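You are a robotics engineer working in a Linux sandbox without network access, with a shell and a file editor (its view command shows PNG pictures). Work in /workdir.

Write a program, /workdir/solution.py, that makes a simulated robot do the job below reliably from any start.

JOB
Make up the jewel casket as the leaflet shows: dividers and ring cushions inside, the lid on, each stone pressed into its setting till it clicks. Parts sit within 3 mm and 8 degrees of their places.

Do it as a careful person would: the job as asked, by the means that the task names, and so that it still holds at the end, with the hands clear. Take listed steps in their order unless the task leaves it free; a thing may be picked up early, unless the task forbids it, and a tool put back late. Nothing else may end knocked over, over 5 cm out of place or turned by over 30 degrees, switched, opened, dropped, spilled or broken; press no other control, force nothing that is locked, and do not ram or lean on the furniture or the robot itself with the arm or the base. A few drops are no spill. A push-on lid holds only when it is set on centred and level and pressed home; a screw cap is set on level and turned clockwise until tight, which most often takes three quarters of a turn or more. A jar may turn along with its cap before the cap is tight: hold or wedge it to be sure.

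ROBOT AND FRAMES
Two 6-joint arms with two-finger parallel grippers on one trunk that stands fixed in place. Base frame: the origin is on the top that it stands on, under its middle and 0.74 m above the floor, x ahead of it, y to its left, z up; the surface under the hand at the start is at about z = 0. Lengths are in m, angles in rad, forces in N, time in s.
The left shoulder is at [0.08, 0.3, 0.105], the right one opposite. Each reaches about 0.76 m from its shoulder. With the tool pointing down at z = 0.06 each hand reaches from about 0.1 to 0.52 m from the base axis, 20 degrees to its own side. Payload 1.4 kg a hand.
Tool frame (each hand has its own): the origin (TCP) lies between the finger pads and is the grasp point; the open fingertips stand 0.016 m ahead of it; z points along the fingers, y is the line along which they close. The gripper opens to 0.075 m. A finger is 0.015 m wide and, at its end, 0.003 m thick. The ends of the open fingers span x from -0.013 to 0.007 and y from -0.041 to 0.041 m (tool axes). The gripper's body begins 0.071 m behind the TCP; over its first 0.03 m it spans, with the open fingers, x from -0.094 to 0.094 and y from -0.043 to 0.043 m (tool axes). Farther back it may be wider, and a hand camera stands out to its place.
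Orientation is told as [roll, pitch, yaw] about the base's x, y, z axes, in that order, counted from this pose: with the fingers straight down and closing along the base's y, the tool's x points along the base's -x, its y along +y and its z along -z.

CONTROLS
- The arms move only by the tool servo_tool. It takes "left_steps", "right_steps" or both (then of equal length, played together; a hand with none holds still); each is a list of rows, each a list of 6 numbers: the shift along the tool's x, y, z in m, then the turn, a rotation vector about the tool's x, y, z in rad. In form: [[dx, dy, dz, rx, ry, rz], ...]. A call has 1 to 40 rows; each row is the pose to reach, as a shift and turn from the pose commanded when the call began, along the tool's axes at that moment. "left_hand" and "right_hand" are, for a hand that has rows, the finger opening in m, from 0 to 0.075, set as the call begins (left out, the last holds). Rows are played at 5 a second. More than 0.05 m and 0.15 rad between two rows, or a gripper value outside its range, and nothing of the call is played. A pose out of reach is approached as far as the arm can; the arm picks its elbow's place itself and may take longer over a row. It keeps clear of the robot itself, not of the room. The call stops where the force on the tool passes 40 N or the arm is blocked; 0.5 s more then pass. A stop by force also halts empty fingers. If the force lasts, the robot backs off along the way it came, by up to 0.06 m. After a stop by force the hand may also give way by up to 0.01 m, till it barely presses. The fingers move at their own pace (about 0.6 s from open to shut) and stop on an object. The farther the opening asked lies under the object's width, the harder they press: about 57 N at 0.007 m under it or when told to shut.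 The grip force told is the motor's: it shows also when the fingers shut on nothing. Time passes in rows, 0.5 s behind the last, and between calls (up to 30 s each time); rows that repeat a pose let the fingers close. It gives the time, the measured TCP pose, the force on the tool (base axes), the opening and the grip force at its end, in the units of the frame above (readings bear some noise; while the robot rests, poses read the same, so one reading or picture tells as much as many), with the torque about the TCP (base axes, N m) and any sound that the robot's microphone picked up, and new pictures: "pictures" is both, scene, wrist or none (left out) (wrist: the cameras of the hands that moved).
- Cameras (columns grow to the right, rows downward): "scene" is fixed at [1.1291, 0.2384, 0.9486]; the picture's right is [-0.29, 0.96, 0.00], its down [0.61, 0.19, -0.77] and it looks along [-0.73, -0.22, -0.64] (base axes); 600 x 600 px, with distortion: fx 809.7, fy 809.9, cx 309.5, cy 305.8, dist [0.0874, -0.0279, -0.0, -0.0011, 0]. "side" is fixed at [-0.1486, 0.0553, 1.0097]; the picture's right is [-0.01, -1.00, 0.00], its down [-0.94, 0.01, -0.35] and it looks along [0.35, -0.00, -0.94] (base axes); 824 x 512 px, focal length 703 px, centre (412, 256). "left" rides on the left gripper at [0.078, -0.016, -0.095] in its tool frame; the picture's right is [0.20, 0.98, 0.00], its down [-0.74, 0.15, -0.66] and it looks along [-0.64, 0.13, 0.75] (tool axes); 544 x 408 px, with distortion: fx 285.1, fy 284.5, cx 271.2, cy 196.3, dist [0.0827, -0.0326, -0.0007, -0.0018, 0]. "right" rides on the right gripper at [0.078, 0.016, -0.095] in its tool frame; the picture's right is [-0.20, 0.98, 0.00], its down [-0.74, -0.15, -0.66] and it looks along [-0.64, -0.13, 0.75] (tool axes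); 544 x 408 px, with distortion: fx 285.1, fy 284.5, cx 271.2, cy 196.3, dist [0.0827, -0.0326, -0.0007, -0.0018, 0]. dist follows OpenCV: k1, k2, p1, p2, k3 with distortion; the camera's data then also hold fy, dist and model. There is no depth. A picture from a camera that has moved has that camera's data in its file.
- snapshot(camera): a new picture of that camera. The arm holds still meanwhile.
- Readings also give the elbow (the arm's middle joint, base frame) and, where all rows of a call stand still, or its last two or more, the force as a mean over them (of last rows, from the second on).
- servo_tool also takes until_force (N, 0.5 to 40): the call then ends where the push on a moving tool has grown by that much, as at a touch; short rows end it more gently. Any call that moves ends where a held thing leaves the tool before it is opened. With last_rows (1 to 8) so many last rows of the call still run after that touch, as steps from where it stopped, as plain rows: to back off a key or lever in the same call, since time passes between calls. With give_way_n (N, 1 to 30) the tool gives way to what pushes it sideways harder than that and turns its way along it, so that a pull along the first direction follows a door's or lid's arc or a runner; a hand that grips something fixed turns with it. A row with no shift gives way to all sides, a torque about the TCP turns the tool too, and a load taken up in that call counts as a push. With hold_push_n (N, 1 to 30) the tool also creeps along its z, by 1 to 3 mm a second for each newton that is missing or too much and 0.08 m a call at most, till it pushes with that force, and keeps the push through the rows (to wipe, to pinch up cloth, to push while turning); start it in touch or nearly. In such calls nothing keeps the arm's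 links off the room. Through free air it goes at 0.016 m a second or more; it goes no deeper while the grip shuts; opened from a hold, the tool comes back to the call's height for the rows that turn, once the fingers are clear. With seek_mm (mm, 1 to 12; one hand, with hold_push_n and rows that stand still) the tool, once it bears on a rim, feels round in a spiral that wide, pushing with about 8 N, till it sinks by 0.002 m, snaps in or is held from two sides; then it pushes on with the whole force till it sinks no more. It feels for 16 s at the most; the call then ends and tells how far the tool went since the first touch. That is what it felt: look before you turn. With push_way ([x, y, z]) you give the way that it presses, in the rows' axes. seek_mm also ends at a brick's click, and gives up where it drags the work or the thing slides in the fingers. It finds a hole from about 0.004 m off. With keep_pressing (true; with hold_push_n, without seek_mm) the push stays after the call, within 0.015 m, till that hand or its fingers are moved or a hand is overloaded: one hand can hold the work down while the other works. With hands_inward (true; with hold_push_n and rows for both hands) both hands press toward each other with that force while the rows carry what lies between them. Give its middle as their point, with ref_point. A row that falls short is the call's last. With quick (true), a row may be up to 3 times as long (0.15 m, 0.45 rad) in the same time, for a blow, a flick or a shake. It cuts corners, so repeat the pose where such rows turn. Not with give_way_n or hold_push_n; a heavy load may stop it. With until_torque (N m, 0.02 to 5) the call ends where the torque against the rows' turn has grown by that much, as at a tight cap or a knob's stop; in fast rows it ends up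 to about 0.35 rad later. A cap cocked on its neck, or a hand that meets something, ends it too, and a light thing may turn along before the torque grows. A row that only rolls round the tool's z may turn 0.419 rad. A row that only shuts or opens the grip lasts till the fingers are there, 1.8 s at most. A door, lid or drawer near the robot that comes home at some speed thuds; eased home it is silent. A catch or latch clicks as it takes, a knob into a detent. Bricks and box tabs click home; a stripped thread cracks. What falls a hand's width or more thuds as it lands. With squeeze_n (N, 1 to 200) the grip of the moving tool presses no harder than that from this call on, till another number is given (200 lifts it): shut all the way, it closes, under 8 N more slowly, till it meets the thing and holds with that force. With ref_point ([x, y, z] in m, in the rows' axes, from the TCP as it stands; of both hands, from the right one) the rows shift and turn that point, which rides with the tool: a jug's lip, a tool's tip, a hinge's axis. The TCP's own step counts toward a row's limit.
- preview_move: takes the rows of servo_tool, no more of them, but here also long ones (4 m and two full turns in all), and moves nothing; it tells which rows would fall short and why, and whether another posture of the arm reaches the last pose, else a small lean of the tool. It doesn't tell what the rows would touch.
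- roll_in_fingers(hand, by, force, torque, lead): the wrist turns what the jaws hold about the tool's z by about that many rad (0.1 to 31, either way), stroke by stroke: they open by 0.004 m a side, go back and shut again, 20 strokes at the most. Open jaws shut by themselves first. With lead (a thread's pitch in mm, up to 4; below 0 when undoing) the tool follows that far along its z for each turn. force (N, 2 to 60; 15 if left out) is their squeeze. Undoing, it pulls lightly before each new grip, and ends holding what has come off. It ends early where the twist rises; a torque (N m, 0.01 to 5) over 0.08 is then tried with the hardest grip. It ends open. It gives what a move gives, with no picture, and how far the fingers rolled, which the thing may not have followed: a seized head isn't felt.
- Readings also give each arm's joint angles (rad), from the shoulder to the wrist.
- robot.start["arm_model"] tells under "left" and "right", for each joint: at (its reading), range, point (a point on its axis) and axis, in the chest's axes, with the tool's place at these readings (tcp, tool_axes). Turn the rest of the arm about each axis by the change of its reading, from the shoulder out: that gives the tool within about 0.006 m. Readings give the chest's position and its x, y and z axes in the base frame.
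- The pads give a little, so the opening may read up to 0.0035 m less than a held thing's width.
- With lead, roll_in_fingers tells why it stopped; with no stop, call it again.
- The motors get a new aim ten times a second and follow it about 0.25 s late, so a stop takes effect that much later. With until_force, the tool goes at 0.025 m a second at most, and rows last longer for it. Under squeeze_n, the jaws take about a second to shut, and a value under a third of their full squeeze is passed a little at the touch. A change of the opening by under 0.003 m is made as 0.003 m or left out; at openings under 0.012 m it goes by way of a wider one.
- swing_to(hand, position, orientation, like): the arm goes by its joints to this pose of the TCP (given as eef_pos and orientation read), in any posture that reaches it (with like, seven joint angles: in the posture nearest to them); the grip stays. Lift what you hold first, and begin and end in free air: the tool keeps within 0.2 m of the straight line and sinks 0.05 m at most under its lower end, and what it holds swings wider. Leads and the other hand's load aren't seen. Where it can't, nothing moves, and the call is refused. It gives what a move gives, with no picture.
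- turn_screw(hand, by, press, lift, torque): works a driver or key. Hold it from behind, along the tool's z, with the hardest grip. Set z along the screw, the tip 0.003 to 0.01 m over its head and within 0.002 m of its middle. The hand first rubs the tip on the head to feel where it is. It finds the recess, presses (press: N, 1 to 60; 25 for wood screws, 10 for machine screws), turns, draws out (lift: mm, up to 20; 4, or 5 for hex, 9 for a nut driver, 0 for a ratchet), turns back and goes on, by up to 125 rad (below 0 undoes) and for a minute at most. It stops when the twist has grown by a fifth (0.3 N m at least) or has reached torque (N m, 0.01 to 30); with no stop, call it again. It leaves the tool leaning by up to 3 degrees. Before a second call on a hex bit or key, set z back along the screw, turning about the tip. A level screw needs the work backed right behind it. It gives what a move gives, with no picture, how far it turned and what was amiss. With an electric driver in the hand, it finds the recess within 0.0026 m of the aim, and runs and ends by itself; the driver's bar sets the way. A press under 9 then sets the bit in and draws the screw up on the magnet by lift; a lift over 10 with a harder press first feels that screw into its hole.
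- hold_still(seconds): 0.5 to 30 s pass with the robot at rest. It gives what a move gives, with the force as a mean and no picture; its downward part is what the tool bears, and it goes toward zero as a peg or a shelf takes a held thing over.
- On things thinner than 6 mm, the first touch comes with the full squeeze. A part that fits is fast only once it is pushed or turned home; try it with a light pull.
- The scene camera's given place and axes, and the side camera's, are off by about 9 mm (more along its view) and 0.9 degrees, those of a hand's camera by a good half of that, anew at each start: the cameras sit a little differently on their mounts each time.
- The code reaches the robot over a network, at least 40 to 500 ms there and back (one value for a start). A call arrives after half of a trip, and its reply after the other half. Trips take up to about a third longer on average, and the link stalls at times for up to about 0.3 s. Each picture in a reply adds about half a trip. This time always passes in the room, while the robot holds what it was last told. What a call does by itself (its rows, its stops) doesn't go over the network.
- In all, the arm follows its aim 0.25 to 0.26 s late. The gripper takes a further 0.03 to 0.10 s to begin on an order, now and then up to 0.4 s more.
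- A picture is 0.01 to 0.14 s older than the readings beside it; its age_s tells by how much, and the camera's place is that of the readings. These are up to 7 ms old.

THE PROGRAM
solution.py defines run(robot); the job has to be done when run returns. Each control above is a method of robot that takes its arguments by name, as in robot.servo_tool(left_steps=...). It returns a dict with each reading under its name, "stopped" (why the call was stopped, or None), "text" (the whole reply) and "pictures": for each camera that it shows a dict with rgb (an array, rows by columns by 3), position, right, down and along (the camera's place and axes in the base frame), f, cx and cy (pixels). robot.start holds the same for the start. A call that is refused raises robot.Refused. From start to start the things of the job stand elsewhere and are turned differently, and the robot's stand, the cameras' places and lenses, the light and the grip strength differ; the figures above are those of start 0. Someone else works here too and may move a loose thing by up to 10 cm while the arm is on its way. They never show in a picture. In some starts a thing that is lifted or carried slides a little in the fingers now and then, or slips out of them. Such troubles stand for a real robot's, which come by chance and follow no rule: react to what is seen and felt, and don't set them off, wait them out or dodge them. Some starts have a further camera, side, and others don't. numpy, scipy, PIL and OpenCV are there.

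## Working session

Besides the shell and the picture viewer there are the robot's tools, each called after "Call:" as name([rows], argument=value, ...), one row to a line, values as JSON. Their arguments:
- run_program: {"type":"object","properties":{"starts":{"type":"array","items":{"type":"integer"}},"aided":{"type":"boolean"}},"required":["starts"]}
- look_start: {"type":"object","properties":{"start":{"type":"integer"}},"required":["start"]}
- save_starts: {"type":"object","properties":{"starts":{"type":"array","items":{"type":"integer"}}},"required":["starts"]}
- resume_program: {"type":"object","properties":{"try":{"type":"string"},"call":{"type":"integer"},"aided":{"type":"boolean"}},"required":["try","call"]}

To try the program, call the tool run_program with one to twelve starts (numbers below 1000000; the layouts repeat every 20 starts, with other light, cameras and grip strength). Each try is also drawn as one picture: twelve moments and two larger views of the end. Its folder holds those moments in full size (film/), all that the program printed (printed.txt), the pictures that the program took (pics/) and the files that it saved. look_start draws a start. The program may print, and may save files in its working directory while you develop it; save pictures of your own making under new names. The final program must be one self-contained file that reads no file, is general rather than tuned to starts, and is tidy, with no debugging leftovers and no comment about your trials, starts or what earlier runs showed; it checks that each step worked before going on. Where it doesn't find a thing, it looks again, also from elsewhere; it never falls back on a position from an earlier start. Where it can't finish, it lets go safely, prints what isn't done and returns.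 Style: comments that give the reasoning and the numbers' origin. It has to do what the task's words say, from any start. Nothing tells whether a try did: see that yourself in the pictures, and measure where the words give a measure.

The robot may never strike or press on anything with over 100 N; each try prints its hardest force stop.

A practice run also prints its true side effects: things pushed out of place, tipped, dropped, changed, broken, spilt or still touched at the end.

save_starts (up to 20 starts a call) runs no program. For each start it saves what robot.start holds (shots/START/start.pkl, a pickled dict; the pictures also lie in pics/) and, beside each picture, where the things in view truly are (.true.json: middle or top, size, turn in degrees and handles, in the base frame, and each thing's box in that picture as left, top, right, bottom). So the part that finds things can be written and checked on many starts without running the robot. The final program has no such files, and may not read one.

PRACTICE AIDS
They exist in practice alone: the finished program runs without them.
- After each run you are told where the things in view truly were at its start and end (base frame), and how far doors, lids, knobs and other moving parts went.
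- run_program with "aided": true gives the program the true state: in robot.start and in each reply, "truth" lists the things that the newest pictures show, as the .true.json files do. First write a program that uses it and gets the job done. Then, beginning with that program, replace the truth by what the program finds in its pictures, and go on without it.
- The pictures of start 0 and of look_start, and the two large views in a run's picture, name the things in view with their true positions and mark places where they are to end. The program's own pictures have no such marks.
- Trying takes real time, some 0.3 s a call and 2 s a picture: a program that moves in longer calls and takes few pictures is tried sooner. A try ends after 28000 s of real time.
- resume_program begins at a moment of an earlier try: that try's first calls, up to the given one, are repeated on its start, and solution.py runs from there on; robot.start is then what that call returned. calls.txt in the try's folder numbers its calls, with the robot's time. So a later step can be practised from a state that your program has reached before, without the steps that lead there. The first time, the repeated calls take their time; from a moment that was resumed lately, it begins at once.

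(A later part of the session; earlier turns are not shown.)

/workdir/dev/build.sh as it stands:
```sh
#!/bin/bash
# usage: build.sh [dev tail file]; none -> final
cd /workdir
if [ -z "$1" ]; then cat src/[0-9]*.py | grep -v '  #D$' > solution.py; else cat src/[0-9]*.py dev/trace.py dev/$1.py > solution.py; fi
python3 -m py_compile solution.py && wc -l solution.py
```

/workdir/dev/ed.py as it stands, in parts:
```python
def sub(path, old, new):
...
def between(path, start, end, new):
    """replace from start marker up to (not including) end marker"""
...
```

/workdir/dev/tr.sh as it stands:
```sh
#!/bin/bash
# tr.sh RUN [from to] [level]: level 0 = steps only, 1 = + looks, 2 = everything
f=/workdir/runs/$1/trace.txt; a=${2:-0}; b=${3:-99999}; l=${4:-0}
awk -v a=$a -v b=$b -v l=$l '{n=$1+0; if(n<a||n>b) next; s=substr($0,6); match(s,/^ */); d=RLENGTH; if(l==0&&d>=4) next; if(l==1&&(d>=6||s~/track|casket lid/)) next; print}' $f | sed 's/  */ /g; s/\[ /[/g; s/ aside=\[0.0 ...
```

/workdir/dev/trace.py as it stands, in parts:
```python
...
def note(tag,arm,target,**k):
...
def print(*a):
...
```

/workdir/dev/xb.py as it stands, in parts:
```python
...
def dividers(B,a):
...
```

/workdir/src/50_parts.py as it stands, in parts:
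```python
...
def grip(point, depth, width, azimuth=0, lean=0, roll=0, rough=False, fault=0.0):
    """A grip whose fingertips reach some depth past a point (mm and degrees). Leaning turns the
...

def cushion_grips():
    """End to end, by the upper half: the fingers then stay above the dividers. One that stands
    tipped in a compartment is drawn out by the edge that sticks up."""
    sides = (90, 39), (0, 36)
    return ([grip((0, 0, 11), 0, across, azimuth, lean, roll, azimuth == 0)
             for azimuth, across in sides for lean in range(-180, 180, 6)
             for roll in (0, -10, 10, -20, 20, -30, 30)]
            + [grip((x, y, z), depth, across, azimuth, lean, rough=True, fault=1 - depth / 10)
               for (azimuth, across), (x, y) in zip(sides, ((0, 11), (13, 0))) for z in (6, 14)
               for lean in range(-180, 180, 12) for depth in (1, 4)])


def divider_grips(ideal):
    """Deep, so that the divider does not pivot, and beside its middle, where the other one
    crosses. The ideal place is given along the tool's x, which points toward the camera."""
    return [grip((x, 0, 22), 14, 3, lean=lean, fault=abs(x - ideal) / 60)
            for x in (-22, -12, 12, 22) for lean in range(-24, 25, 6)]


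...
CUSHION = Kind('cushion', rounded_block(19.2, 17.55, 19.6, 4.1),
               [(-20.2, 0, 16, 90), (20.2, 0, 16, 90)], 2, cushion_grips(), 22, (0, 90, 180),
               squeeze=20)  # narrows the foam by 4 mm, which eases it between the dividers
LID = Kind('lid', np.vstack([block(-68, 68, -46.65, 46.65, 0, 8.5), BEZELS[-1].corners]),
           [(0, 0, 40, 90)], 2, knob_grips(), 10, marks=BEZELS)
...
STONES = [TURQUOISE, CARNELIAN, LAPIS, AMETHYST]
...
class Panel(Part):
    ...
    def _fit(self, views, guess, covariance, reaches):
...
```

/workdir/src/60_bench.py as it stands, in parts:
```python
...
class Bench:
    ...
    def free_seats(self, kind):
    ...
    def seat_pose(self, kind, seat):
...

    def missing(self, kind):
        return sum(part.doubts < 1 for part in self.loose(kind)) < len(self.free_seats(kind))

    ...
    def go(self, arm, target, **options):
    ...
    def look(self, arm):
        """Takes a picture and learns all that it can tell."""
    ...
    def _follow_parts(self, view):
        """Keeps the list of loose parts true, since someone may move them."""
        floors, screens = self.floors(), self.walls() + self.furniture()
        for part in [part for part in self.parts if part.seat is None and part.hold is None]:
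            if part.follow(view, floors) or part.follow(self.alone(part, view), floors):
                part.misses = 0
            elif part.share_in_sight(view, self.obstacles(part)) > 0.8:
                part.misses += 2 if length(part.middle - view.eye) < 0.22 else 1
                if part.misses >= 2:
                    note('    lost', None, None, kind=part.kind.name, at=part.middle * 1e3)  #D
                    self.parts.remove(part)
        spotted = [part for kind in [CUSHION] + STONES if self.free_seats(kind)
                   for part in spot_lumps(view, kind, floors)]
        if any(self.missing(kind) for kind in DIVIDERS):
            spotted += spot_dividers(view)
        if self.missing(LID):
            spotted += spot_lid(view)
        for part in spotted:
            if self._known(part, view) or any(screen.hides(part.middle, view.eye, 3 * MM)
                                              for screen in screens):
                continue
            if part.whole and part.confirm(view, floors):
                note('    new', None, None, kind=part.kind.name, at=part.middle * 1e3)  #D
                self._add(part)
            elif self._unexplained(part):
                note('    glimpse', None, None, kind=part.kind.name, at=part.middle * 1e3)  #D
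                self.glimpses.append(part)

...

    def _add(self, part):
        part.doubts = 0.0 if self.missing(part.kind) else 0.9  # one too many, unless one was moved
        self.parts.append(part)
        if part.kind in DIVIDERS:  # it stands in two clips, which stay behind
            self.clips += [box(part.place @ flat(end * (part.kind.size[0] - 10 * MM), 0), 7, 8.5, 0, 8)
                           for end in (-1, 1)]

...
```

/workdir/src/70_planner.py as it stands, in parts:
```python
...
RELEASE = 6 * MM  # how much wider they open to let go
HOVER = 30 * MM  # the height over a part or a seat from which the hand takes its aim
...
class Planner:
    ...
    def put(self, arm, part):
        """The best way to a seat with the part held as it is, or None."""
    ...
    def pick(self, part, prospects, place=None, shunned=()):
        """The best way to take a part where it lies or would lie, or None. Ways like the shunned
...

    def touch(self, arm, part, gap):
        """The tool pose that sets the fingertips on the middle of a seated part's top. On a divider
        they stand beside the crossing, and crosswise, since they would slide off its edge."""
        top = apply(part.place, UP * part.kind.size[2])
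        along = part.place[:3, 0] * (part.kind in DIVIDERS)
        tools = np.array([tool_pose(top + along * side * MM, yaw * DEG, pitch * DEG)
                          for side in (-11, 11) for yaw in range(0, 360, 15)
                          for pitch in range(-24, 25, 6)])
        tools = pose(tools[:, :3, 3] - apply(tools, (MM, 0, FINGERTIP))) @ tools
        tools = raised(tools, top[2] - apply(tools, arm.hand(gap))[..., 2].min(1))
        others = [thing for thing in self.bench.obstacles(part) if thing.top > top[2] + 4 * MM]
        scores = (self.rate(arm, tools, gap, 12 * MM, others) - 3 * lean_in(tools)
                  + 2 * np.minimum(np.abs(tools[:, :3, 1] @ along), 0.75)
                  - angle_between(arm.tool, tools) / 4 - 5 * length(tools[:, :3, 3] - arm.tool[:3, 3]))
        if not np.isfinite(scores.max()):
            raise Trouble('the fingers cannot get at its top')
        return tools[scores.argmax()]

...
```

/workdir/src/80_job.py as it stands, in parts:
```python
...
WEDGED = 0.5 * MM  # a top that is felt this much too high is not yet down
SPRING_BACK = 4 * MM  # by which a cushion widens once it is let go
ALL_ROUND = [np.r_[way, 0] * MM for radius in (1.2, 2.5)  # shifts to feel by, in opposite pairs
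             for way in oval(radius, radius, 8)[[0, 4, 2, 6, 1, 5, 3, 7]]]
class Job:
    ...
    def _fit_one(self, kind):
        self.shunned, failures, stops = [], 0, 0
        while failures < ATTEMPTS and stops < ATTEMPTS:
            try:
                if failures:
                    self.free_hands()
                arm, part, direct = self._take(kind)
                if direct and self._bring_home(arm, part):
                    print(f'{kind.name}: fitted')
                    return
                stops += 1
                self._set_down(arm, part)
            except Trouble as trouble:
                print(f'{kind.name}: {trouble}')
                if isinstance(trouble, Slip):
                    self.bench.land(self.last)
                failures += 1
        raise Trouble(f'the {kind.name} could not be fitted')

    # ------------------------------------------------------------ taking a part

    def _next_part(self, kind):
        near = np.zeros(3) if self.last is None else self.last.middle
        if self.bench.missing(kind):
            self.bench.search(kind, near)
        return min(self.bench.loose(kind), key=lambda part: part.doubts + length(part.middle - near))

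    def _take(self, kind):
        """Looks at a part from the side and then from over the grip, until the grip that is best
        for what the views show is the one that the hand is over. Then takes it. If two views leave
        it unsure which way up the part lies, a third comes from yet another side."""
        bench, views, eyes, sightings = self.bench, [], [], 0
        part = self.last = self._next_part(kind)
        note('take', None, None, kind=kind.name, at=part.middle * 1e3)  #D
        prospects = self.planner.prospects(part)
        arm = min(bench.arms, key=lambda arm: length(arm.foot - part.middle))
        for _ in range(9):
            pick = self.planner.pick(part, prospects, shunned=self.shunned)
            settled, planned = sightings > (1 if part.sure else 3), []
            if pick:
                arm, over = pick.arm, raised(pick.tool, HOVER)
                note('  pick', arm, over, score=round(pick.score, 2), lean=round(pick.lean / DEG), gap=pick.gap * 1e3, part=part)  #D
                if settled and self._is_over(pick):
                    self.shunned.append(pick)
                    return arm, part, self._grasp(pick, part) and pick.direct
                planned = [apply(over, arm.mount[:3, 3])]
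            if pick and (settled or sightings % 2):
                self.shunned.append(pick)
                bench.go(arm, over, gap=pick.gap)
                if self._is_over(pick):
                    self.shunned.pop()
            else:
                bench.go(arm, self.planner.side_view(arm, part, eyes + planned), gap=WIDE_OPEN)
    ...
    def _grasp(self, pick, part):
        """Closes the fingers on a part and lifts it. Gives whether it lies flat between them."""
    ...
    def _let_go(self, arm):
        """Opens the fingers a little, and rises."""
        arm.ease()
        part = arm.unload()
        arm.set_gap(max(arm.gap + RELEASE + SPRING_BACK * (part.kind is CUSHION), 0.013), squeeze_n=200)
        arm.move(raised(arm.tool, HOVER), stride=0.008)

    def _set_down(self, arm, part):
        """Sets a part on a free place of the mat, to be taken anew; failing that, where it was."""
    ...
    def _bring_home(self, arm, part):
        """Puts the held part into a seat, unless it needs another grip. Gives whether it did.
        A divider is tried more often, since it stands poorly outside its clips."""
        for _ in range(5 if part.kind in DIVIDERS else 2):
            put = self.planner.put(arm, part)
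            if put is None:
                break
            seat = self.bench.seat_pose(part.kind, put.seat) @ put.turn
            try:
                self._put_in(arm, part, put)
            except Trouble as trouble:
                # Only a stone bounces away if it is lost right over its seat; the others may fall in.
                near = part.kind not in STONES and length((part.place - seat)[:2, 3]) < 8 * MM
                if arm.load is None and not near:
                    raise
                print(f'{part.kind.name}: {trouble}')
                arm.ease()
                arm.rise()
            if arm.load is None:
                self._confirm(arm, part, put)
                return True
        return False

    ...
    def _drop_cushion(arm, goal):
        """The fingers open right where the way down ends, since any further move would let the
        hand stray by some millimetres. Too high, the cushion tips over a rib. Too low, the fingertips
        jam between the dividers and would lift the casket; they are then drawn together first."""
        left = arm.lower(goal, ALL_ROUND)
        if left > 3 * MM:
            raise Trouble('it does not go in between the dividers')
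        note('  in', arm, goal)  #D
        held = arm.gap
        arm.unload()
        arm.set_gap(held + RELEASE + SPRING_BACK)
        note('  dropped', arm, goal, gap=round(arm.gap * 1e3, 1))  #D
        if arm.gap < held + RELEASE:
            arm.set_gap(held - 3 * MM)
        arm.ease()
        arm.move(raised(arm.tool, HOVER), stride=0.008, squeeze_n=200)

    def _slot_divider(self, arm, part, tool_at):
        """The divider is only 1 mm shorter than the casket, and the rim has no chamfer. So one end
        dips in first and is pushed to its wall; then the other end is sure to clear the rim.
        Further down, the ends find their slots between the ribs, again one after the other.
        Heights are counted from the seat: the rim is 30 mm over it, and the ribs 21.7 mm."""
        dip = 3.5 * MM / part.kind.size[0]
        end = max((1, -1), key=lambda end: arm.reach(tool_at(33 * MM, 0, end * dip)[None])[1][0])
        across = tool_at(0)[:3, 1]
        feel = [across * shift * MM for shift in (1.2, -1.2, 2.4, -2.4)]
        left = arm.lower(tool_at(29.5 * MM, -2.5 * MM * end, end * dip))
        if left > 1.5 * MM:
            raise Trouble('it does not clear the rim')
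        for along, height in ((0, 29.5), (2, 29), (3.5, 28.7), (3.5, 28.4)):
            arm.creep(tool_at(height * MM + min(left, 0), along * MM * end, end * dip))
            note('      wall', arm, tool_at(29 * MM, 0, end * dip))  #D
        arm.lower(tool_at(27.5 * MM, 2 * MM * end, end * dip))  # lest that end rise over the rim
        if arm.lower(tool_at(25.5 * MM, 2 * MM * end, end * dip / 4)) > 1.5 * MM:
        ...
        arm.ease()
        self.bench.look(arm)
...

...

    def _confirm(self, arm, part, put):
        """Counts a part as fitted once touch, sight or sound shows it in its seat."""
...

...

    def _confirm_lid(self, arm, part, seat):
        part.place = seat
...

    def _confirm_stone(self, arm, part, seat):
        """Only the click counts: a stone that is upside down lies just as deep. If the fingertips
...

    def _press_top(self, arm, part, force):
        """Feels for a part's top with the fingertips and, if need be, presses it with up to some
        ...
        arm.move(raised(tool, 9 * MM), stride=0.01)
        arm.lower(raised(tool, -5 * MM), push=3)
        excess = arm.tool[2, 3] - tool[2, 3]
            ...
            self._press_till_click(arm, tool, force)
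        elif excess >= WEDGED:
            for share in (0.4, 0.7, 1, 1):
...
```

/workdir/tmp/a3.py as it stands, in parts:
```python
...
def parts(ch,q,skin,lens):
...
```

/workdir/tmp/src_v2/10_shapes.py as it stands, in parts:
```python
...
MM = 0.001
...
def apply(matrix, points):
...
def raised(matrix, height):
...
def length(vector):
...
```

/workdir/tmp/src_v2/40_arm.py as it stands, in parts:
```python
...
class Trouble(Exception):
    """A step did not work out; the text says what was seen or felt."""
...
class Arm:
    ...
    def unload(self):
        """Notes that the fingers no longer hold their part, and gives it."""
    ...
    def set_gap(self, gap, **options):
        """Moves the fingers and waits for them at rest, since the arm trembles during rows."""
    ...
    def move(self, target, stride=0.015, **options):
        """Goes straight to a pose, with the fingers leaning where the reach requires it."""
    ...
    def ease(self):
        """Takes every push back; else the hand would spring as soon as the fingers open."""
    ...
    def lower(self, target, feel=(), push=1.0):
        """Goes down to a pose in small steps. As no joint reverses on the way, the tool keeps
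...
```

```bash
cd /workdir && cat dev/ed.py && cat > tmp/e1.py <<'EOF'
import sys; sys.path.insert(0,'dev')
from ed import *
between('50','def cushion_grips():','def divider_grips','''def cushion_grips():
    """End to end, by the upper half: the fingers then stay above the dividers."""
    return [grip((0, 0, 11), 0, across, azimuth, lean, roll, azimuth == 0)
            for azimuth, across in ((90, 39), (0, 36)) for lean in range(-180, 180, 6)
            for roll in (0, -10, 10, -20, 20, -30, 30)]


''')
sub('60','''    def missing(self, kind):''','''    def seat_under(self, part):
        """The free seat that a part has at least begun to sink into, or None."""
        for seat in self.free_seats(part.kind):
            off = part.middle - apply(self.seat_pose(part.kind, seat), part.kind.middle)
            if length(off[:2]) < 12 * MM and off[2] < part.kind.lead - 3 * MM:
                return seat
        return None

    def missing(self, kind):''')
between('70','    def touch(self, arm, part, gap):','        along = part.place','''    def touch(self, arm, part, gap, spot):
        """The tool pose that sets the fingertips on a spot of a seated part's top. On a divider
        they stand beside the crossing, and crosswise, since they would slide off its edge."""
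        top = apply(part.place, np.r_[spot, part.kind.size[2]])
''')
sub('80','''                arm, part, direct = self._take(kind)
                if direct and self._bring_home(arm, part):
                    print(f'{kind.name}: fitted')
                    return
                stops += 1
                self._set_down(arm, part)
''','''                part = self.last = self._next_part(kind)
                if self._fit(part):
                    print(f'{kind.name}: fitted')
                    return
                stops += 1
''')
sub('80','''    # ------------------------------------------------------------ taking a part
''','''    def _fit(self, part):
        """Gets a part into its seat, or else to where it can be gripped better. Gives which."""
        arm = min(self.bench.arms, key=lambda arm: length(arm.foot - part.middle))
        seat = self.bench.seat_under(part) if part.kind is CUSHION else None
        if seat is not None:  # the fingers find no hold on it there, so it is pressed home
            self.bench.go(arm, raised(self.planner.touch(arm, part, 0, MIDDLE), 2 * HOVER))
            self._confirm(arm, part, seat)
            return True
        arm, direct = self._take(arm, part)
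        if direct and self._bring_home(arm, part):
            return True
        self._set_down(arm, part)
        return False

    # ------------------------------------------------------------ taking a part
''')
sub('80','def _take(self, kind):','def _take(self, arm, part):')
sub('80','''        part = self.last = self._next_part(kind)
        note('take', None, None, kind=kind.name, at=part.middle * 1e3)  #D
        prospects = self.planner.prospects(part)
        arm = min(bench.arms, key=lambda arm: length(arm.foot - part.middle))
''','''        note('take', None, None, kind=part.kind.name, at=part.middle * 1e3)  #D
        prospects = self.planner.prospects(part)
''')
sub('80','return arm, part, self._grasp(pick, part) and pick.direct','return arm, self._grasp(pick, part) and pick.direct')
sub('80','''            seat = self.bench.seat_pose(part.kind, put.seat) @ put.turn
            try:''','''            seat = self.bench.seat_pose(part.kind, put.seat)
            try:''')
sub('80','self._confirm(arm, part, put)\n','self._confirm(arm, part, put.seat)\n')
between('80','''        hand stray by some millimetres. Too high''','    def _slot_divider','''        hand stray by some millimetres and the cushion tip over a rib. Fingertips that have sunk
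        between the dividers cannot open, and would lift the casket; they take hold again."""
        if arm.lower(goal, ALL_ROUND) > 3 * MM:
            raise Trouble('it does not go in between the dividers')
        note('  in', arm, goal)  #D
        held = arm.gap
        arm.set_gap(held + RELEASE + SPRING_BACK)
        note('  dropped', arm, goal, gap=round(arm.gap * 1e3, 1))  #D
        if arm.gap < held + RELEASE:
            arm.set_gap(0)
            raise Trouble('the fingers find no room to open')
        arm.unload()
        arm.ease()
        arm.move(raised(arm.tool, HOVER), stride=0.008, squeeze_n=200)

''')
between('80','    def _confirm(self, arm, part, put):','    def _confirm_lid','''    def _confirm(self, arm, part, seat):
        """Counts a part as fitted once touch, sight or sound shows it in its seat."""
        place = self.bench.seat_pose(part.kind, seat)
        if part.kind is LID:
            self._confirm_lid(arm, part, place)
        elif part.kind in STONES:
            self._confirm_stone(arm, part, seat)
        else:
            self._confirm_inset(arm, part, place)
        part.seat = seat

    def _confirm_inset(self, arm, part, seat):
        """A divider or a cushion is home when its top is felt at the right height. One that has
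        stuck on its way down is pushed, and felt anew. A cushion sticks when it has tipped; a push
        on its middle would wedge it, so its highest corner is felt for and pressed."""
        for force in (10, 18, 25, 0):
            part.place = seat
            excess = self._press_top(arm, part, force * (part.kind is not CUSHION))
            if excess < WEDGED:
                break
            if part.kind is CUSHION and force:
                highest = max(CUSHION_CORNERS, key=lambda spot: self._press_top(arm, part, 0, spot))
                self._press_top(arm, part, force, highest)
        if excess < -4 * MM:
            self.bench.forget(part)
            raise Trouble('it is not to be felt in its seat')
        if excess > 1.5 * MM:
            part.place = raised(seat, excess)
            raise Trouble(f'its top is {excess / MM:.0f} mm too high')
        part.place = seat

''')
between('80','    def _press_top(self, arm, part, force):','        arm.lower(raised(tool, -5 * MM), push=3)','''    def _press_top(self, arm, part, force, spot=MIDDLE):
        """Feels for a part's top with the fingertips and, if need be, presses it with up to some
        force. Gives how much higher than due the top was; the arm's flex makes that read 1 to
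        2 mm low. On a cushion's middle the fingers stand apart, on either side of its slit."""
        cushion = part.kind is CUSHION
        gap = 0.016 if cushion and spot is MIDDLE else 0.0
        tool = self.planner.touch(arm, part, gap, spot)
        arm.move(raised(tool, HOVER), stride=0.01, gap=gap)
        self.bench.look(arm)
        if not cushion:
            arm.move(raised(tool, 9 * MM), stride=0.01)
''')
sub('80','''        elif excess >= WEDGED:''','''        elif force and excess >= WEDGED:''')
sub('80','''ALL_ROUND = ''','''MIDDLE = np.zeros(2)
CUSHION_CORNERS = np.array([(10, 9), (-10, 9), (-10, -9), (10, -9)]) * MM  # clear of the dividers
ALL_ROUND = ''')
sub('80','max(arm.gap + RELEASE + SPRING_BACK * (part.kind is CUSHION), 0.013), squeeze_n=200)','max(arm.gap + RELEASE + SPRING_BACK * (part.kind is CUSHION), 0.013), squeeze_n=200)')
sub('60','''                    self.parts.remove(part)
''','''                    self.forget(part)
''')
sub('60','''    def _add(self, part):''','''    def forget(self, part):
        self.parts = [other for other in self.parts if other is not part]

    def _add(self, part):''')
EOF
python3 tmp/e1.py && cat dev/trace.py | head -80 && bash dev/build.sh x11
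```

```text
def sub(path, old, new):
    path='/workdir/src/'+[f for f in __import__('os').listdir('/workdir/src') if f.startswith(str(path))][0] if not str(path).startswith('/') else path
    s=open(path).read()
    assert s.count(old)==1, (s.count(old), path, old[:70])
    open(path,'w').write(s.replace(old,new))
def between(path, start, end, new):
    """replace from start marker up to (not including) end marker"""
    path='/workdir/src/'+[f for f in __import__('os').listdir('/workdir/src') if f.startswith(str(path))][0] if not str(path).startswith('/') else path
    s=open(path).read()
    assert s.count(start)==1, (s.count(start), start)
    a=s.index(start); b=s.index(end,a+len(start)) if end else len(s)
    open(path,'w').write(s[:a]+new+s[b:])


import pickle, traceback, time
np.set_printoptions(suppress=True,linewidth=250,precision=1,floatmode='fixed')
class Logged:
    def __init__(s,r): s.r=r; s.start=r.start; s.Refused=r.Refused; s.log=[('start',{},r.start,'')]; s.tag=''; s.truth=r.start.get('truth'); s.origin=None
    def __getattr__(s,n):
        def f(**k):
            o=getattr(s.r,n)(**k); s.log.append((n,k,o,s.tag))
            if o.get('pictures') and 'truth' in o: s.truth=o['truth']
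            if o.get('stopped') or o.get('heard'): note('!!',None,None,stopped=o.get('stopped'),heard=o.get('heard'))
            return o
        return f
def note(tag,arm,target,**k):
    s='%4d %s'%(len(LOG.log)-1,tag)
    if arm is not None:
        t=arm.tool; s+=' %s d%s r%s'%(arm.side[0],(t[:3,3]-target[:3,3])*1e3,to_twist(t@inverse(target))[3:]/DEG)
        if tag.startswith('      '): s+=' F%s'%np.array(arm.reply[arm.side+'_ft_force'])
        else: s+=' at%s'%np.round(t[:3,3]*1e3).astype(int)
    p=k.pop('part',None)
    if p is not None:
        s+=' est%s y%.0f t%.0f'%(p.middle*1e3,yaw_of(p.place)/DEG,tilt_of(p.place)/DEG)
        T=[t for t in LOG.truth or [] if p.kind.name in t['name']]
        if T and LOG.origin is not None:
            t=min(T,key=lambda t:length(t['centre']-LOG.origin-p.middle)); s+=' true%s y%.0f t%.0f'%(np.round((t['centre']-LOG.origin)*1e3).astype(int),t['yaw'],t['tilt'])
    TRACE.write(s+''.join(' %s=%s'%i for i in k.items())+'\n'); TRACE.flush()
_print=print
def print(*a):
    note('** '+' '.join(map(str,a)),None,None)
    if 'fitted' not in str(a[0]) or 'Stopped' in str(a[0]): _print(len(LOG.log)-1,*a)
_look=Bench.look
def _logged_look(s,arm):
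    v=_look(s,arm); VIEWS[len(LOG.log)-1]=dict(side=arm.side,camera=v.camera,tool=arm.tool,gap=arm.gap,gain=arm.gain,parts=[(p.kind.name,p.place,p.hold,p.seat) for p in s.parts],casket=s.casket); return v
Bench.look=_logged_look
_run=run
def run(robot):
    global LOG,TRACE,VIEWS
    LOG=Logged(robot); t=time.process_time(); TRACE=open('trace.txt','w'); VIEWS={}
    L=[u for u in robot.start.get('truth') or [] if 'long' in u['name']]
    if L: LOG.origin=np.array(L[0]['centre'])+[.085,-.2,-.023]
    try: experiment(LOG)
    except Exception: _print(" | ".join(l.strip() for l in traceback.format_exc().splitlines() if l.startswith("  File") or not l.startswith(" "))[-330:])
    _print('calls',len(LOG.log),'pics',sum(len(l[2].get('pictures') or ()) for l in LOG.log),'cpu %.0f'%(time.process_time()-t))
    import cv2
    for l in LOG.log:
        for h,p in (l[2].get('pictures') or {}).items(): p.pop('rgb',None) if h in('scene','side') else p.update(rgb=cv2.imencode('.png',p['rgb'])[1])
    pickle.dump((LOG.log,VIEWS,LOG.origin),open('log.pkl','wb'))
2692 solution.py
```

Call:
run_program(starts=[260,262,267,268,269], aided=true)

```text
start 260: the program ran to its end; ended at 1175 s after 959 calls; force stops 0; side effects: none; picture: runs/054_start260/film.png
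truly, at the start (base frame, m): long divider middle [0.18, 0.202, 0.023], turned -90.0 degrees; short divider middle [0.275, 0.137, 0.023], turned 0.0 degrees; short divider middle [0.275, 0.192, 0.023], turned 0.0 degrees; ring cushion middle [0.319, 0.34, 0.01], turned 5.0 degrees; ring cushion middle [0.373, 0.263, 0.022], turned 162.0 degrees; casket lid middle [0.317, -0.148, 0.027], turned 165.0 degrees; round turquoise stone middle [0.171, -0.193, 0.019], turned -165.0 degrees; round turquoise stone middle [0.12, 0.004, 0.007], turned -2.0 degrees; round turquoise stone middle [0.334, 0.015, 0.019], turned -134.0 degrees; round turquoise stone middle [0.39, -0.327, 0.007], turned 124.0 degrees; oval carnelian stone middle [0.116, -0.094, 0.007], turned 39.0 degrees; oval carnelian stone middle [0.164, -0.317, 0.007], turned 158.0 degrees; square lapis stone middle [0.252, -0.278, 0.019], turned -131.0 degrees; square lapis stone middle [0.357, -0.276, 0.019], turned -128.0 degrees; round amethyst stone middle [0.431, -0.275, 0.008], turned -115.0 degrees; casket leaflet middle [0.511, 0.033, 0.133], turned -90.0 degrees
truly, at the end (base frame, m): long divider middle [0.264, 0.003, 0.027], turned -90.0 degrees; short divider middle [0.264, 0.025, 0.027], turned 0.0 degrees; short divider middle [0.264, -0.02, 0.027], turned 0.0 degrees; ring cushion middle [0.244, 0.003, 0.026], turned 90.0 degrees; ring cushion middle [0.286, 0.012, 0.036], turned -13.0 degrees; casket lid middle [0.317, -0.148, 0.027], turned 165.0 degrees; round turquoise stone middle [0.171, -0.193, 0.019], turned -165.0 degrees; round turquoise stone middle [0.12, 0.004, 0.007], turned -2.0 degrees; round turquoise stone middle [0.334, 0.015, 0.019], turned -134.0 degrees; round turquoise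 stone middle [0.39, -0.327, 0.007], turned 124.0 degrees; oval carnelian stone middle [0.116, -0.094, 0.007], turned 39.0 degrees; oval carnelian stone middle [0.164, -0.317, 0.007], turned 158.0 degrees; square lapis stone middle [0.252, -0.278, 0.019], turned -131.0 degrees; square lapis stone middle [0.357, -0.276, 0.019], turned -128.0 degrees; round amethyst stone middle [0.431, -0.275, 0.008], turned -115.0 degrees; casket body middle [0.265, 0.002, 0.029], turned -90.0 degrees
259 short divider: it does not go into its slots
360 cushion: it is no longer where it was
394 off [ 3.0  4.0 11.0]
562 cushion: it is not to be felt in its seat
614 cushion: no sure grip was found
733 cushion: no sure grip was found
783 cushion: no sure grip was found
803 cushion: the fingers cannot get at its top
820 cushion: the fingers cannot get at its top
837 cushion: the fingers cannot get at its top
854 cushion: the fingers cannot get at its top
871 cushion: the fingers cannot get at its top
888 cushion: the fingers cannot get at its top
905 cushion: the fingers cannot get at its top
922 cushion: the fingers cannot get at its top
939 cushion: the fingers cannot get at its top
956 cushion: the fingers cannot get at its top
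956 Stopped, because the cushion could not be fitted. Not fitted: 1 x cushion.
calls 960 pics 142 cpu 123

start 262: the program ran to its end; ended at 825 s after 749 calls; force stops 0; side effects: none; picture: runs/054_start262/film.png
truly, at the start (base frame, m): long divider middle [0.23, 0.202, 0.023], turned -90.0 degrees; short divider middle [0.325, 0.137, 0.023], turned 0.0 degrees; short divider middle [0.325, 0.192, 0.023], turned 0.0 degrees; ring cushion middle [0.45, 0.314, 0.018], turned 87.0 degrees; ring cushion middle [0.266, 0.325, 0.018], turned 162.0 degrees; casket lid middle [0.377, -0.173, 0.027], turned -90.0 degrees; round turquoise stone middle [0.193, -0.241, 0.019], turned -16.0 degrees; round turquoise stone middle [0.146, -0.176, 0.007], turned -80.0 degrees; round turquoise stone middle [0.342, 0.094, 0.019], turned 124.0 degrees; round turquoise stone middle [0.388, -0.069, 0.019], turned -176.0 degrees; oval carnelian stone middle [0.22, -0.049, 0.019], turned 149.0 degrees; oval carnelian stone middle [0.25, -0.335, 0.007], turned 60.0 degrees; square lapis stone middle [0.308, -0.147, 0.019], turned 89.0 degrees; square lapis stone middle [0.405, -0.283, 0.019], turned -161.0 degrees; round amethyst stone middle [0.49, -0.281, 0.007], turned 177.0 degrees; casket body middle [0.315, 0.002, 0.029], turned -90.0 degrees
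truly, at the end (base frame, m): long divider middle [0.315, 0.003, 0.027], turned -90.0 degrees; short divider middle [0.315, 0.025, 0.027], turned 0.0 degrees; short divider middle [0.315, -0.019, 0.027], turned 0.0 degrees; ring cushion middle [0.335, 0.004, 0.026], turned 90.0 degrees; ring cushion middle [0.294, 0.002, 0.026], turned 90.0 degrees; casket lid middle [0.377, -0.173, 0.027], turned -90.0 degrees; round turquoise stone middle [0.193, -0.241, 0.019], turned -16.0 degrees; round turquoise stone middle [0.146, -0.176, 0.007], turned -80.0 degrees; round turquoise stone middle [0.342, 0.094, 0.019], turned 124.0 degrees; round turquoise stone middle [0.388, -0.069, 0.019], turned -176.0 degrees; oval carnelian stone middle [0.22, -0.049, 0.019], turned 149.0 degrees; oval carnelian stone middle [0.25, -0.335, 0.007], turned 60.0 degrees; square lapis stone middle [0.308, -0.147, 0.019], turned 89.0 degrees; square lapis stone middle [0.405, -0.283, 0.019], turned -161.0 degrees; round amethyst stone middle [0.49, -0.281, 0.007], turned 177.0 degrees; casket body middle [0.315, 0.002, 0.029], turned -90.0 degrees
323 off [-1.0 -5.0 11.0]
445 cushion: it slipped out of the fingers
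478 off [ 3.0  2.0 11.0]
calls 750 pics 70 cpu 48

start 267: the program ran to its end; ended at 5813 s after 6142 calls; force stops 0; side effects: none; picture: runs/054_start267/film.png
truly, at the start (base frame, m): long divider middle [0.23, 0.002, 0.023], turned -90.0 degrees; short divider middle [0.325, -0.063, 0.023], turned 0.0 degrees; short divider middle [0.325, -0.008, 0.023], turned 0.0 degrees; ring cushion middle [0.176, 0.091, 0.018], turned 71.0 degrees; ring cushion middle [0.415, 0.139, 0.014], turned 151.0 degrees; casket lid middle [0.331, -0.373, 0.027], turned -135.0 degrees; round turquoise stone middle [0.197, -0.424, 0.019], turned -22.0 degrees; round turquoise stone middle [0.218, -0.202, 0.019], turned -174.0 degrees; round turquoise stone middle [0.373, -0.48, 0.019], turned -130.0 degrees; round turquoise stone middle [0.365, -0.544, 0.007], turned -2.0 degrees; oval carnelian stone middle [0.165, -0.197, 0.007], turned -100.0 degrees; oval carnelian stone middle [0.437, -0.533, 0.007], turned 90.0 degrees; square lapis stone middle [0.369, -0.032, 0.019], turned 96.0 degrees; square lapis stone middle [0.265, -0.526, 0.007], turned 50.0 degrees; round amethyst stone middle [0.336, -0.48, 0.019], turned -113.0 degrees; casket body middle [0.315, -0.198, 0.029], turned -90.0 degrees
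truly, at the end (base frame, m): long divider middle [0.315, -0.197, 0.027], turned 90.0 degrees; short divider middle [0.314, -0.22, 0.027], turned 0.0 degrees; short divider middle [0.314, -0.175, 0.027], turned 0.0 degrees; ring cushion middle [0.335, -0.198, 0.026], turned 89.0 degrees; ring cushion middle [0.285, -0.197, 0.034], turned -92.0 degrees; casket lid middle [0.331, -0.373, 0.027], turned -135.0 degrees; round turquoise stone middle [0.197, -0.424, 0.019], turned -21.0 degrees; round turquoise stone middle [0.218, -0.202, 0.019], turned -174.0 degrees; round turquoise stone middle [0.373, -0.48, 0.019], turned -130.0 degrees; round turquoise stone middle [0.365, -0.544, 0.007], turned -2.0 degrees; oval carnelian stone middle [0.165, -0.197, 0.007], turned -100.0 degrees; oval carnelian stone middle [0.437, -0.533, 0.007], turned 90.0 degrees; square lapis stone middle [0.369, -0.032, 0.019], turned 96.0 degrees; square lapis stone middle [0.265, -0.526, 0.007], turned 50.0 degrees; round amethyst stone middle [0.336, -0.48, 0.019], turned -113.0 degrees; casket body middle [0.314, -0.197, 0.029], turned -90.0 degrees
346 off [ 0.0  0.0 -4.0]
632 off [ 5.0  1.0 11.0]
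1107 cushion: its top is 14 mm too high
1558 cushion: its top is 15 mm too high
2016 cushion: its top is 14 mm too high
2469 cushion: its top is 14 mm too high
2939 cushion: its top is 14 mm too high
3409 cushion: its top is 15 mm too high
3856 cushion: its top is 14 mm too high
4319 cushion: its top is 14 mm too high
4772 cushion: its top is 15 mm too high
5236 cushion: its top is 14 mm too high
5679 cushion: its top is 14 mm too high
6138 cushion: its top is 15 mm too high
6138 Stopped, because the cushion could not be fitted. Not fitted: 1 x cushion.
calls 6143 pics 288 cpu 183

start 268: the program ran to its end; ended at 1112 s after 1021 calls; force stops 0; side effects: none; picture: runs/054_start268/film.png
truly, at the start (base frame, m): long divider middle [0.23, 0.202, 0.023], turned -90.0 degrees; short divider middle [0.325, 0.137, 0.023], turned 0.0 degrees; short divider middle [0.325, 0.192, 0.023], turned 0.0 degrees; ring cushion middle [0.283, 0.297, 0.022], turned 31.0 degrees; ring cushion middle [0.353, 0.3, 0.022], turned 93.0 degrees; casket lid middle [0.377, -0.173, 0.027], turned -90.0 degrees; round turquoise stone middle [0.213, -0.19, 0.019], turned 117.0 degrees; round turquoise stone middle [0.16, -0.093, 0.007], turned 94.0 degrees; round turquoise stone middle [0.301, -0.231, 0.019], turned -77.0 degrees; round turquoise stone middle [0.26, -0.317, 0.007], turned -73.0 degrees; oval carnelian stone middle [0.153, 0.018, 0.007], turned 72.0 degrees; oval carnelian stone middle [0.314, -0.28, 0.019], turned -54.0 degrees; square lapis stone middle [0.291, -0.093, 0.019], turned 88.0 degrees; square lapis stone middle [0.421, -0.27, 0.019], turned -89.0 degrees; round amethyst stone middle [0.407, -0.303, 0.019], turned 167.0 degrees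; casket body middle [0.315, 0.002, 0.029], turned -90.0 degrees
truly, at the end (base frame, m): long divider middle [0.315, 0.002, 0.027], turned -90.0 degrees; short divider middle [0.315, 0.024, 0.027], turned 0.0 degrees; short divider middle [0.315, -0.02, 0.027], turned 0.0 degrees; ring cushion middle [0.297, 0.002, 0.035], turned 90.0 degrees; ring cushion middle [0.335, 0.002, 0.026], turned 90.0 degrees; casket lid middle [0.377, -0.173, 0.027], turned -90.0 degrees; round turquoise stone middle [0.213, -0.19, 0.019], turned 118.0 degrees; round turquoise stone middle [0.16, -0.093, 0.007], turned 94.0 degrees; round turquoise stone middle [0.301, -0.231, 0.019], turned -77.0 degrees; round turquoise stone middle [0.26, -0.317, 0.007], turned -73.0 degrees; oval carnelian stone middle [0.153, 0.018, 0.007], turned 72.0 degrees; oval carnelian stone middle [0.314, -0.28, 0.019], turned -54.0 degrees; square lapis stone middle [0.291, -0.093, 0.019], turned 88.0 degrees; square lapis stone middle [0.421, -0.27, 0.019], turned -89.0 degrees; round amethyst stone middle [0.407, -0.303, 0.019], turned 167.0 degrees; nail brush middle [0.462, 0.7, 0.177], turned -90.0 degrees
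314 off [ 3.0  4.0 11.0]
716 off [-3.0 -3.0 11.0]
calls 1022 pics 72 cpu 52

start 269: the program ran to its end; ended at 722 s after 467 calls; force stops 0; side effects: none; picture: runs/054_start269/film.png
truly, at the start (base frame, m): long divider middle [0.18, 0.152, 0.023], turned -90.0 degrees; short divider middle [0.275, 0.087, 0.023], turned 0.0 degrees; short divider middle [0.275, 0.142, 0.023], turned 0.0 degrees; ring cushion middle [0.246, 0.242, 0.022], turned 136.0 degrees; ring cushion middle [0.354, 0.189, 0.022], turned -47.0 degrees; casket lid middle [0.309, -0.203, 0.027], turned 96.0 degrees; round turquoise stone middle [0.124, -0.056, 0.007], turned -70.0 degrees; round turquoise stone middle [0.183, -0.225, 0.019], turned 2.0 degrees; round turquoise stone middle [0.23, -0.269, 0.019], turned -74.0 degrees; round turquoise stone middle [0.217, -0.377, 0.007], turned -56.0 degrees; oval carnelian stone middle [0.17, -0.044, 0.019], turned -10.0 degrees; oval carnelian stone middle [0.172, -0.384, 0.007], turned -48.0 degrees; square lapis stone middle [0.277, 0.059, 0.019], turned 140.0 degrees; square lapis stone middle [0.274, -0.325, 0.019], turned 142.0 degrees; round amethyst stone middle [0.38, -0.41, 0.007], turned 72.0 degrees; casket leaflet middle [0.527, -0.048, 0.133], turned -87.0 degrees
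truly, at the end (base frame, m): long divider middle [0.265, -0.048, 0.027], turned -90.0 degrees; short divider middle [0.264, -0.026, 0.027], turned -180.0 degrees; short divider middle [0.264, -0.071, 0.027], turned 180.0 degrees; ring cushion middle [0.285, -0.047, 0.026], turned 90.0 degrees; ring cushion middle [0.244, -0.048, 0.026], turned 90.0 degrees; casket lid middle [0.309, -0.203, 0.027], turned 96.0 degrees; round turquoise stone middle [0.124, -0.056, 0.007], turned -70.0 degrees; round turquoise stone middle [0.183, -0.225, 0.019], turned 2.0 degrees; round turquoise stone middle [0.23, -0.269, 0.019], turned -74.0 degrees; round turquoise stone middle [0.217, -0.377, 0.007], turned -56.0 degrees; oval carnelian stone middle [0.17, -0.044, 0.019], turned -10.0 degrees; oval carnelian stone middle [0.172, -0.384, 0.007], turned -48.0 degrees; square lapis stone middle [0.277, 0.059, 0.019], turned 140.0 degrees; square lapis stone middle [0.274, -0.325, 0.019], turned 142.0 degrees; round amethyst stone middle [0.38, -0.41, 0.007], turned 72.0 degrees; nail brush middle [0.412, 0.65, 0.177], turned -90.0 degrees
348 off [-3.0 -4.0 11.0]
421 off [ 3.0  4.0 11.0]
calls 468 pics 48 cpu 32
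```

```bash
cd /workdir; bash dev/tr.sh 054_start268 314 1030 0 | grep -v "pick\|take" | cut -c1-150; echo; bash dev/tr.sh 054_start267 632 1110 0 | cut -c1-150; echo;  bash dev/tr.sh 054_start260 394 620 0 | cut -c1-150
```

```text
 314 hold est[-20.7 -0.0 71.0] y90 t0 true[-20 0 71] y90 t0 slid=None gap=34.4
 314 ** off [3.0 4.0 11.0]
 324 in l d[-0.7 -1.0 -2.3] r[0.2 -0.1 0.3] at[-19 3 64]
 328 dropped l d[-0.9 -0.9 -3.9] r[0.1 0.0 0.3] at[-19 3 62] gap=44.0
 347 touch l d[-0.1 0.3 13.6] r[0.0 -0.0 0.2] at[-20 0 64] across=1.0 excess=13.6
 391 touch l d[-8.1 0.7 -2.2] r[0.2 1.0 0.1] at[-32 12 49] across=1.0 excess=-2.2
 424 touch l d[-7.6 0.6 -2.9] r[0.3 0.6 0.0] at[-32 -8 48] across=1.0 excess=-2.9
 448 touch l d[0.2 0.2 14.7] r[-0.1 -0.0 0.1] at[-6 -8 65] across=1.0 excess=14.7
 472 touch l d[-0.1 0.1 14.6] r[-0.1 -0.1 -0.0] at[-6 12 65] across=1.0 excess=14.6
 491 touch l d[0.3 0.0 15.4] r[0.0 -0.1 0.1] at[-6 -8 66] across=1.0 excess=15.4
 514 touch l d[0.4 0.4 14.9] r[0.1 -0.0 0.1] at[-19 1 66] across=1.0 excess=14.9
 542 touch l d[-1.0 0.3 1.2] r[0.1 0.1 0.1] at[-30 11 52] across=1.0 excess=1.2
 582 touch l d[-3.4 1.2 -3.1] r[0.5 0.1 -0.1] at[-32 -9 48] across=1.0 excess=-3.1
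 610 touch l d[1.3 -0.2 11.4] r[0.1 -0.1 -0.1] at[2 -7 62] across=1.0 excess=11.4
 633 touch l d[0.1 0.1 13.2] r[0.1 0.0 -0.0] at[-2 13 64] across=1.0 excess=13.2
 653 touch l d[0.5 -0.2 14.6] r[0.4 0.3 -0.1] at[-3 11 65] across=1.0 excess=14.6
 686 touch l d[-10.0 0.4 -1.1] r[0.2 1.4 0.1] at[-30 1 50] across=1.0 excess=-1.1
 688 ** cushion: fitted
 705 closed l d[-0.2 -0.1 -0.1] r[0.1 0.4 -0.0] at[37 297 38] gap=34.4 width=39.0
 707 hold est[37.2 297.4 22.1] y94 t0 true[38 298 22] y94 t0 slid=None gap=34.4
 708 put l d[16.1 296.7 -0.7] r[0.1 0.4 3.7] at[36 297 55] seat=1
 713 hold est[19.3 -0.8 86.2] y90 t0 true[20 -1 87] y90 t0 slid=None gap=34.4
 716 hold est[21.4 -0.1 69.8] y90 t0 true[22 0 70] y90 t0 slid=None gap=34.4
 716 ** off [-3.0 -3.0 11.0]
 723 in l d[-0.2 -0.0 0.4] r[0.0 -0.1 -0.1] at[17 -3 67]
 725 dropped l d[-0.7 0.8 -1.1] r[-0.0 0.2 -0.1] at[17 -2 65] gap=44.4
 741 touch l d[0.6 -0.2 14.1] r[0.0 -0.1 -0.1] at[22 0 65] across=1.0 excess=14.1
 757 touch l d[-0.2 -0.0 16.3] r[0.0 -0.0 -0.0] at[12 10 67] across=1.0 excess=16.3
 771 touch l d[0.1 0.0 16.6] r[-0.1 -0.3 -0.0] at[13 -10 67] across=1.0 excess=16.6
 791 touch l d[-0.4 -0.1 7.1] r[-0.0 0.1 -0.0] at[29 -11 58] across=0.0 excess=7.1
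 811 touch l d[-0.1 0.8 6.9] r[0.2 0.0 -0.0] at[29 10 58] across=0.0 excess=6.9
 824 touch l d[-0.7 -0.0 15.9] r[-0.0 -0.0 0.0] at[11 -11 67] across=0.0 excess=15.9
 851 touch l d[-1.8 0.0 8.3] r[0.1 0.0 -0.1] at[19 -1 59] across=0.0 excess=8.3
 878 touch l d[-1.1 0.8 -2.5] r[0.3 -0.1 -0.1] at[10 10 48] across=0.0 excess=-2.5
 908 touch l d[0.4 -0.3 -2.1] r[-0.0 0.1 -0.1] at[12 -11 49] across=0.0 excess=-2.1
 938 touch l d[-0.2 0.1 -2.4] r[0.2 0.2 -0.1] at[29 -11 49] across=0.0 excess=-2.4
 963 touch l d[-0.3 0.2 -3.1] r[0.0 0.3 -0.2] at[29 8 48] across=0.0 excess=-3.1
 989 touch l d[-0.1 -1.1 -2.6] r[0.1 -0.0 -0.1] at[11 -13 48] across=0.0 excess=-2.6
1015 touch l d[0.1 -0.3 -2.5] r[-0.0 0.0 -0.0] at[21 -1 48] across=0.0 excess=-2.5
1017 ** cushion: fitted

 632 hold est[-21.0 0.6 73.0] y90 t0 true[-20 0 73] y-90 t0 slid=None gap=34.0
 632 ** off [5.0 1.0 11.0]
 641 in r d[0.1 -0.1 -0.1] r[-0.1 -0.2 -0.1] at[-16 1 65]
 643 dropped r d[0.4 -0.1 -0.3] r[-0.2 -0.2 -0.3] at[-16 1 65] gap=44.0
 666 touch r d[1.9 0.9 14.7] r[0.1 -0.2 0.0] at[-17 1 65] across=1.0 excess=14.7
 689 touch r d[0.9 -0.2 14.4] r[0.0 -0.4 0.0] at[-27 10 65] across=1.0 excess=14.4
 706 touch r d[1.1 0.4 14.4] r[0.0 -0.2 0.0] at[-27 -9 65] across=1.0 excess=14.4
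 734 touch r d[0.1 -0.2 -2.7] r[-0.0 0.1 -0.1] at[-10 -10 48] across=1.0 excess=-2.7
 762 touch r d[0.2 0.0 -3.1] r[0.1 -0.1 0.1] at[-10 11 47] across=1.0 excess=-3.1
 785 touch r d[0.8 0.3 14.1] r[0.1 -0.2 0.0] at[-27 11 64] across=1.0 excess=14.1
 810 touch r d[1.3 0.4 14.4] r[0.0 -0.2 0.0] at[-18 1 65] across=1.0 excess=14.4
 830 touch r d[1.0 0.0 15.6] r[-0.1 -0.1 0.0] at[-27 11 66] across=1.0 excess=15.6
 853 touch r d[0.9 0.2 14.6] r[0.0 -0.1 0.0] at[-27 -9 65] across=1.0 excess=14.6
 883 touch r d[0.2 0.4 -2.3] r[-0.0 -0.1 -0.1] at[-10 -9 48] across=1.0 excess=-2.3
 911 touch r d[-0.2 -0.1 -2.6] r[-0.1 -0.1 0.0] at[-10 11 48] across=1.0 excess=-2.6
 932 touch r d[1.3 0.2 13.8] r[-0.0 -0.2 -0.1] at[-27 11 64] across=1.0 excess=13.8
 960 touch r d[2.2 -0.2 14.3] r[0.1 -0.3 -0.1] at[-17 0 64] across=1.0 excess=14.3
 981 touch r d[0.2 0.3 14.5] r[0.1 -0.0 0.1] at[-28 11 65] across=1.0 excess=14.5
 999 touch r d[1.1 0.3 14.3] r[0.1 -0.3 0.1] at[-26 -10 65] across=1.0 excess=14.3
1024 touch r d[0.2 0.3 -0.5] r[-0.2 -0.1 0.1] at[-9 -10 50] across=1.0 excess=-0.5
1055 touch r d[0.1 0.2 -1.1] r[0.1 -0.2 0.1] at[-9 10 49] across=1.0 excess=-1.1
1077 touch r d[0.5 0.0 14.6] r[-0.1 0.1 -0.1] at[-26 9 65] across=1.0 excess=14.6
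1105 touch r d[1.4 0.2 14.4] r[0.0 -0.2 -0.0] at[-18 1 65] across=1.0 excess=14.4
1107 ** cushion: its top is 14 mm too high

 394 hold est[20.4 0.7 67.7] y90 t0 true[21 1 68] y90 t0 slid=None gap=33.9
 394 ** off [3.0 4.0 11.0]
 398 in l d[-0.2 0.9 -0.2] r[-0.1 0.2 0.1] at[22 5 66]
 400 dropped l d[1.3 -0.6 -1.0] r[-0.4 -0.2 0.0] at[24 4 65] gap=43.7
 420 touch l d[0.2 0.5 17.1] r[0.2 -0.0 0.0] at[21 1 68] across=1.0 excess=17.1
 435 touch l d[1.4 0.5 17.9] r[0.3 -0.2 0.0] at[13 11 69] across=1.0 excess=17.9
 466 touch l d[-0.1 -2.1 -3.9] r[-0.3 0.2 -0.1] at[12 -12 47] across=1.0 excess=-3.9
 490 touch l d[-0.5 -2.0 -0.6] r[-0.3 0.3 -0.0] at[28 -13 50] across=0.0 excess=-0.6
 509 touch l d[0.3 -1.3 18.8] r[0.0 0.0 0.1] at[30 10 69] across=0.0 excess=18.8
 527 touch l d[0.2 -1.3 17.6] r[-0.2 -0.1 0.0] at[31 10 68] across=0.0 excess=17.6
 560 touch l d[-1.3 -4.3 -7.8] r[-0.4 0.7 -0.2] at[18 -5 43] across=0.0 excess=-7.8
 562 ** cushion: it is not to be felt in its seat
 568 take kind=cushion at=[17.8 -14.3 21.8]
 568 pick r d[-69.1 -383.2 93.1] r[1.4 3.0 -34.5] at[-53 -397 160] est[17.8 -14.3 21.8] y0 t0 true[20 10 36] y-85 t90 score=-0.1 lean=6 gap=52.0000000
 574 pick r d[1.5 2.0 17.7] r[-2.3 9.5 30.2] at[17 -12 85] est[17.8 -14.3 21.8] y0 t0 true[20 10 36] y-85 t90 score=-5.79 lean=10 gap=43.2
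 579 pick r d[4.1 -0.8 17.0] r[33.2 12.0 12.3] at[19 -15 84] est[17.8 -14.3 21.8] y0 t0 true[20 10 36] y-85 t90 score=-4.51 lean=10 gap=43.2
 584 pick r d[2.1 -0.5 41.4] r[30.7 18.8 32.4] at[17 -15 109] est[17.8 -14.3 21.8] y0 t0 true[20 10 36] y-85 t90 score=-5.22 lean=10 gap=43.2
 604 pick r d[2.1 -0.3 15.6] r[32.9 12.2 12.7] at[17 -15 83] est[17.8 -14.3 21.8] y0 t0 true[20 10 36] y-85 t90 score=-5.18 lean=10 gap=43.2
 609 pick r d[3.3 2.1 20.6] r[33.2 12.3 12.8] at[19 -12 88] est[17.8 -14.3 21.8] y0 t0 true[20 10 36] y-85 t90 score=-4.47 lean=10 gap=43.2
 614 ** cushion: no sure grip was found
 617 take kind=cushion at=[54.0 337.4 9.8]
 617 pick l d[-106.8 65.4 105.6] r[-1.2 -2.4 124.3] at[-53 403 161] est[54.0 337.4 9.8] y0 t0 true[54 338 10] y5 t0 score=3.83 lean=0 gap=55.0
```

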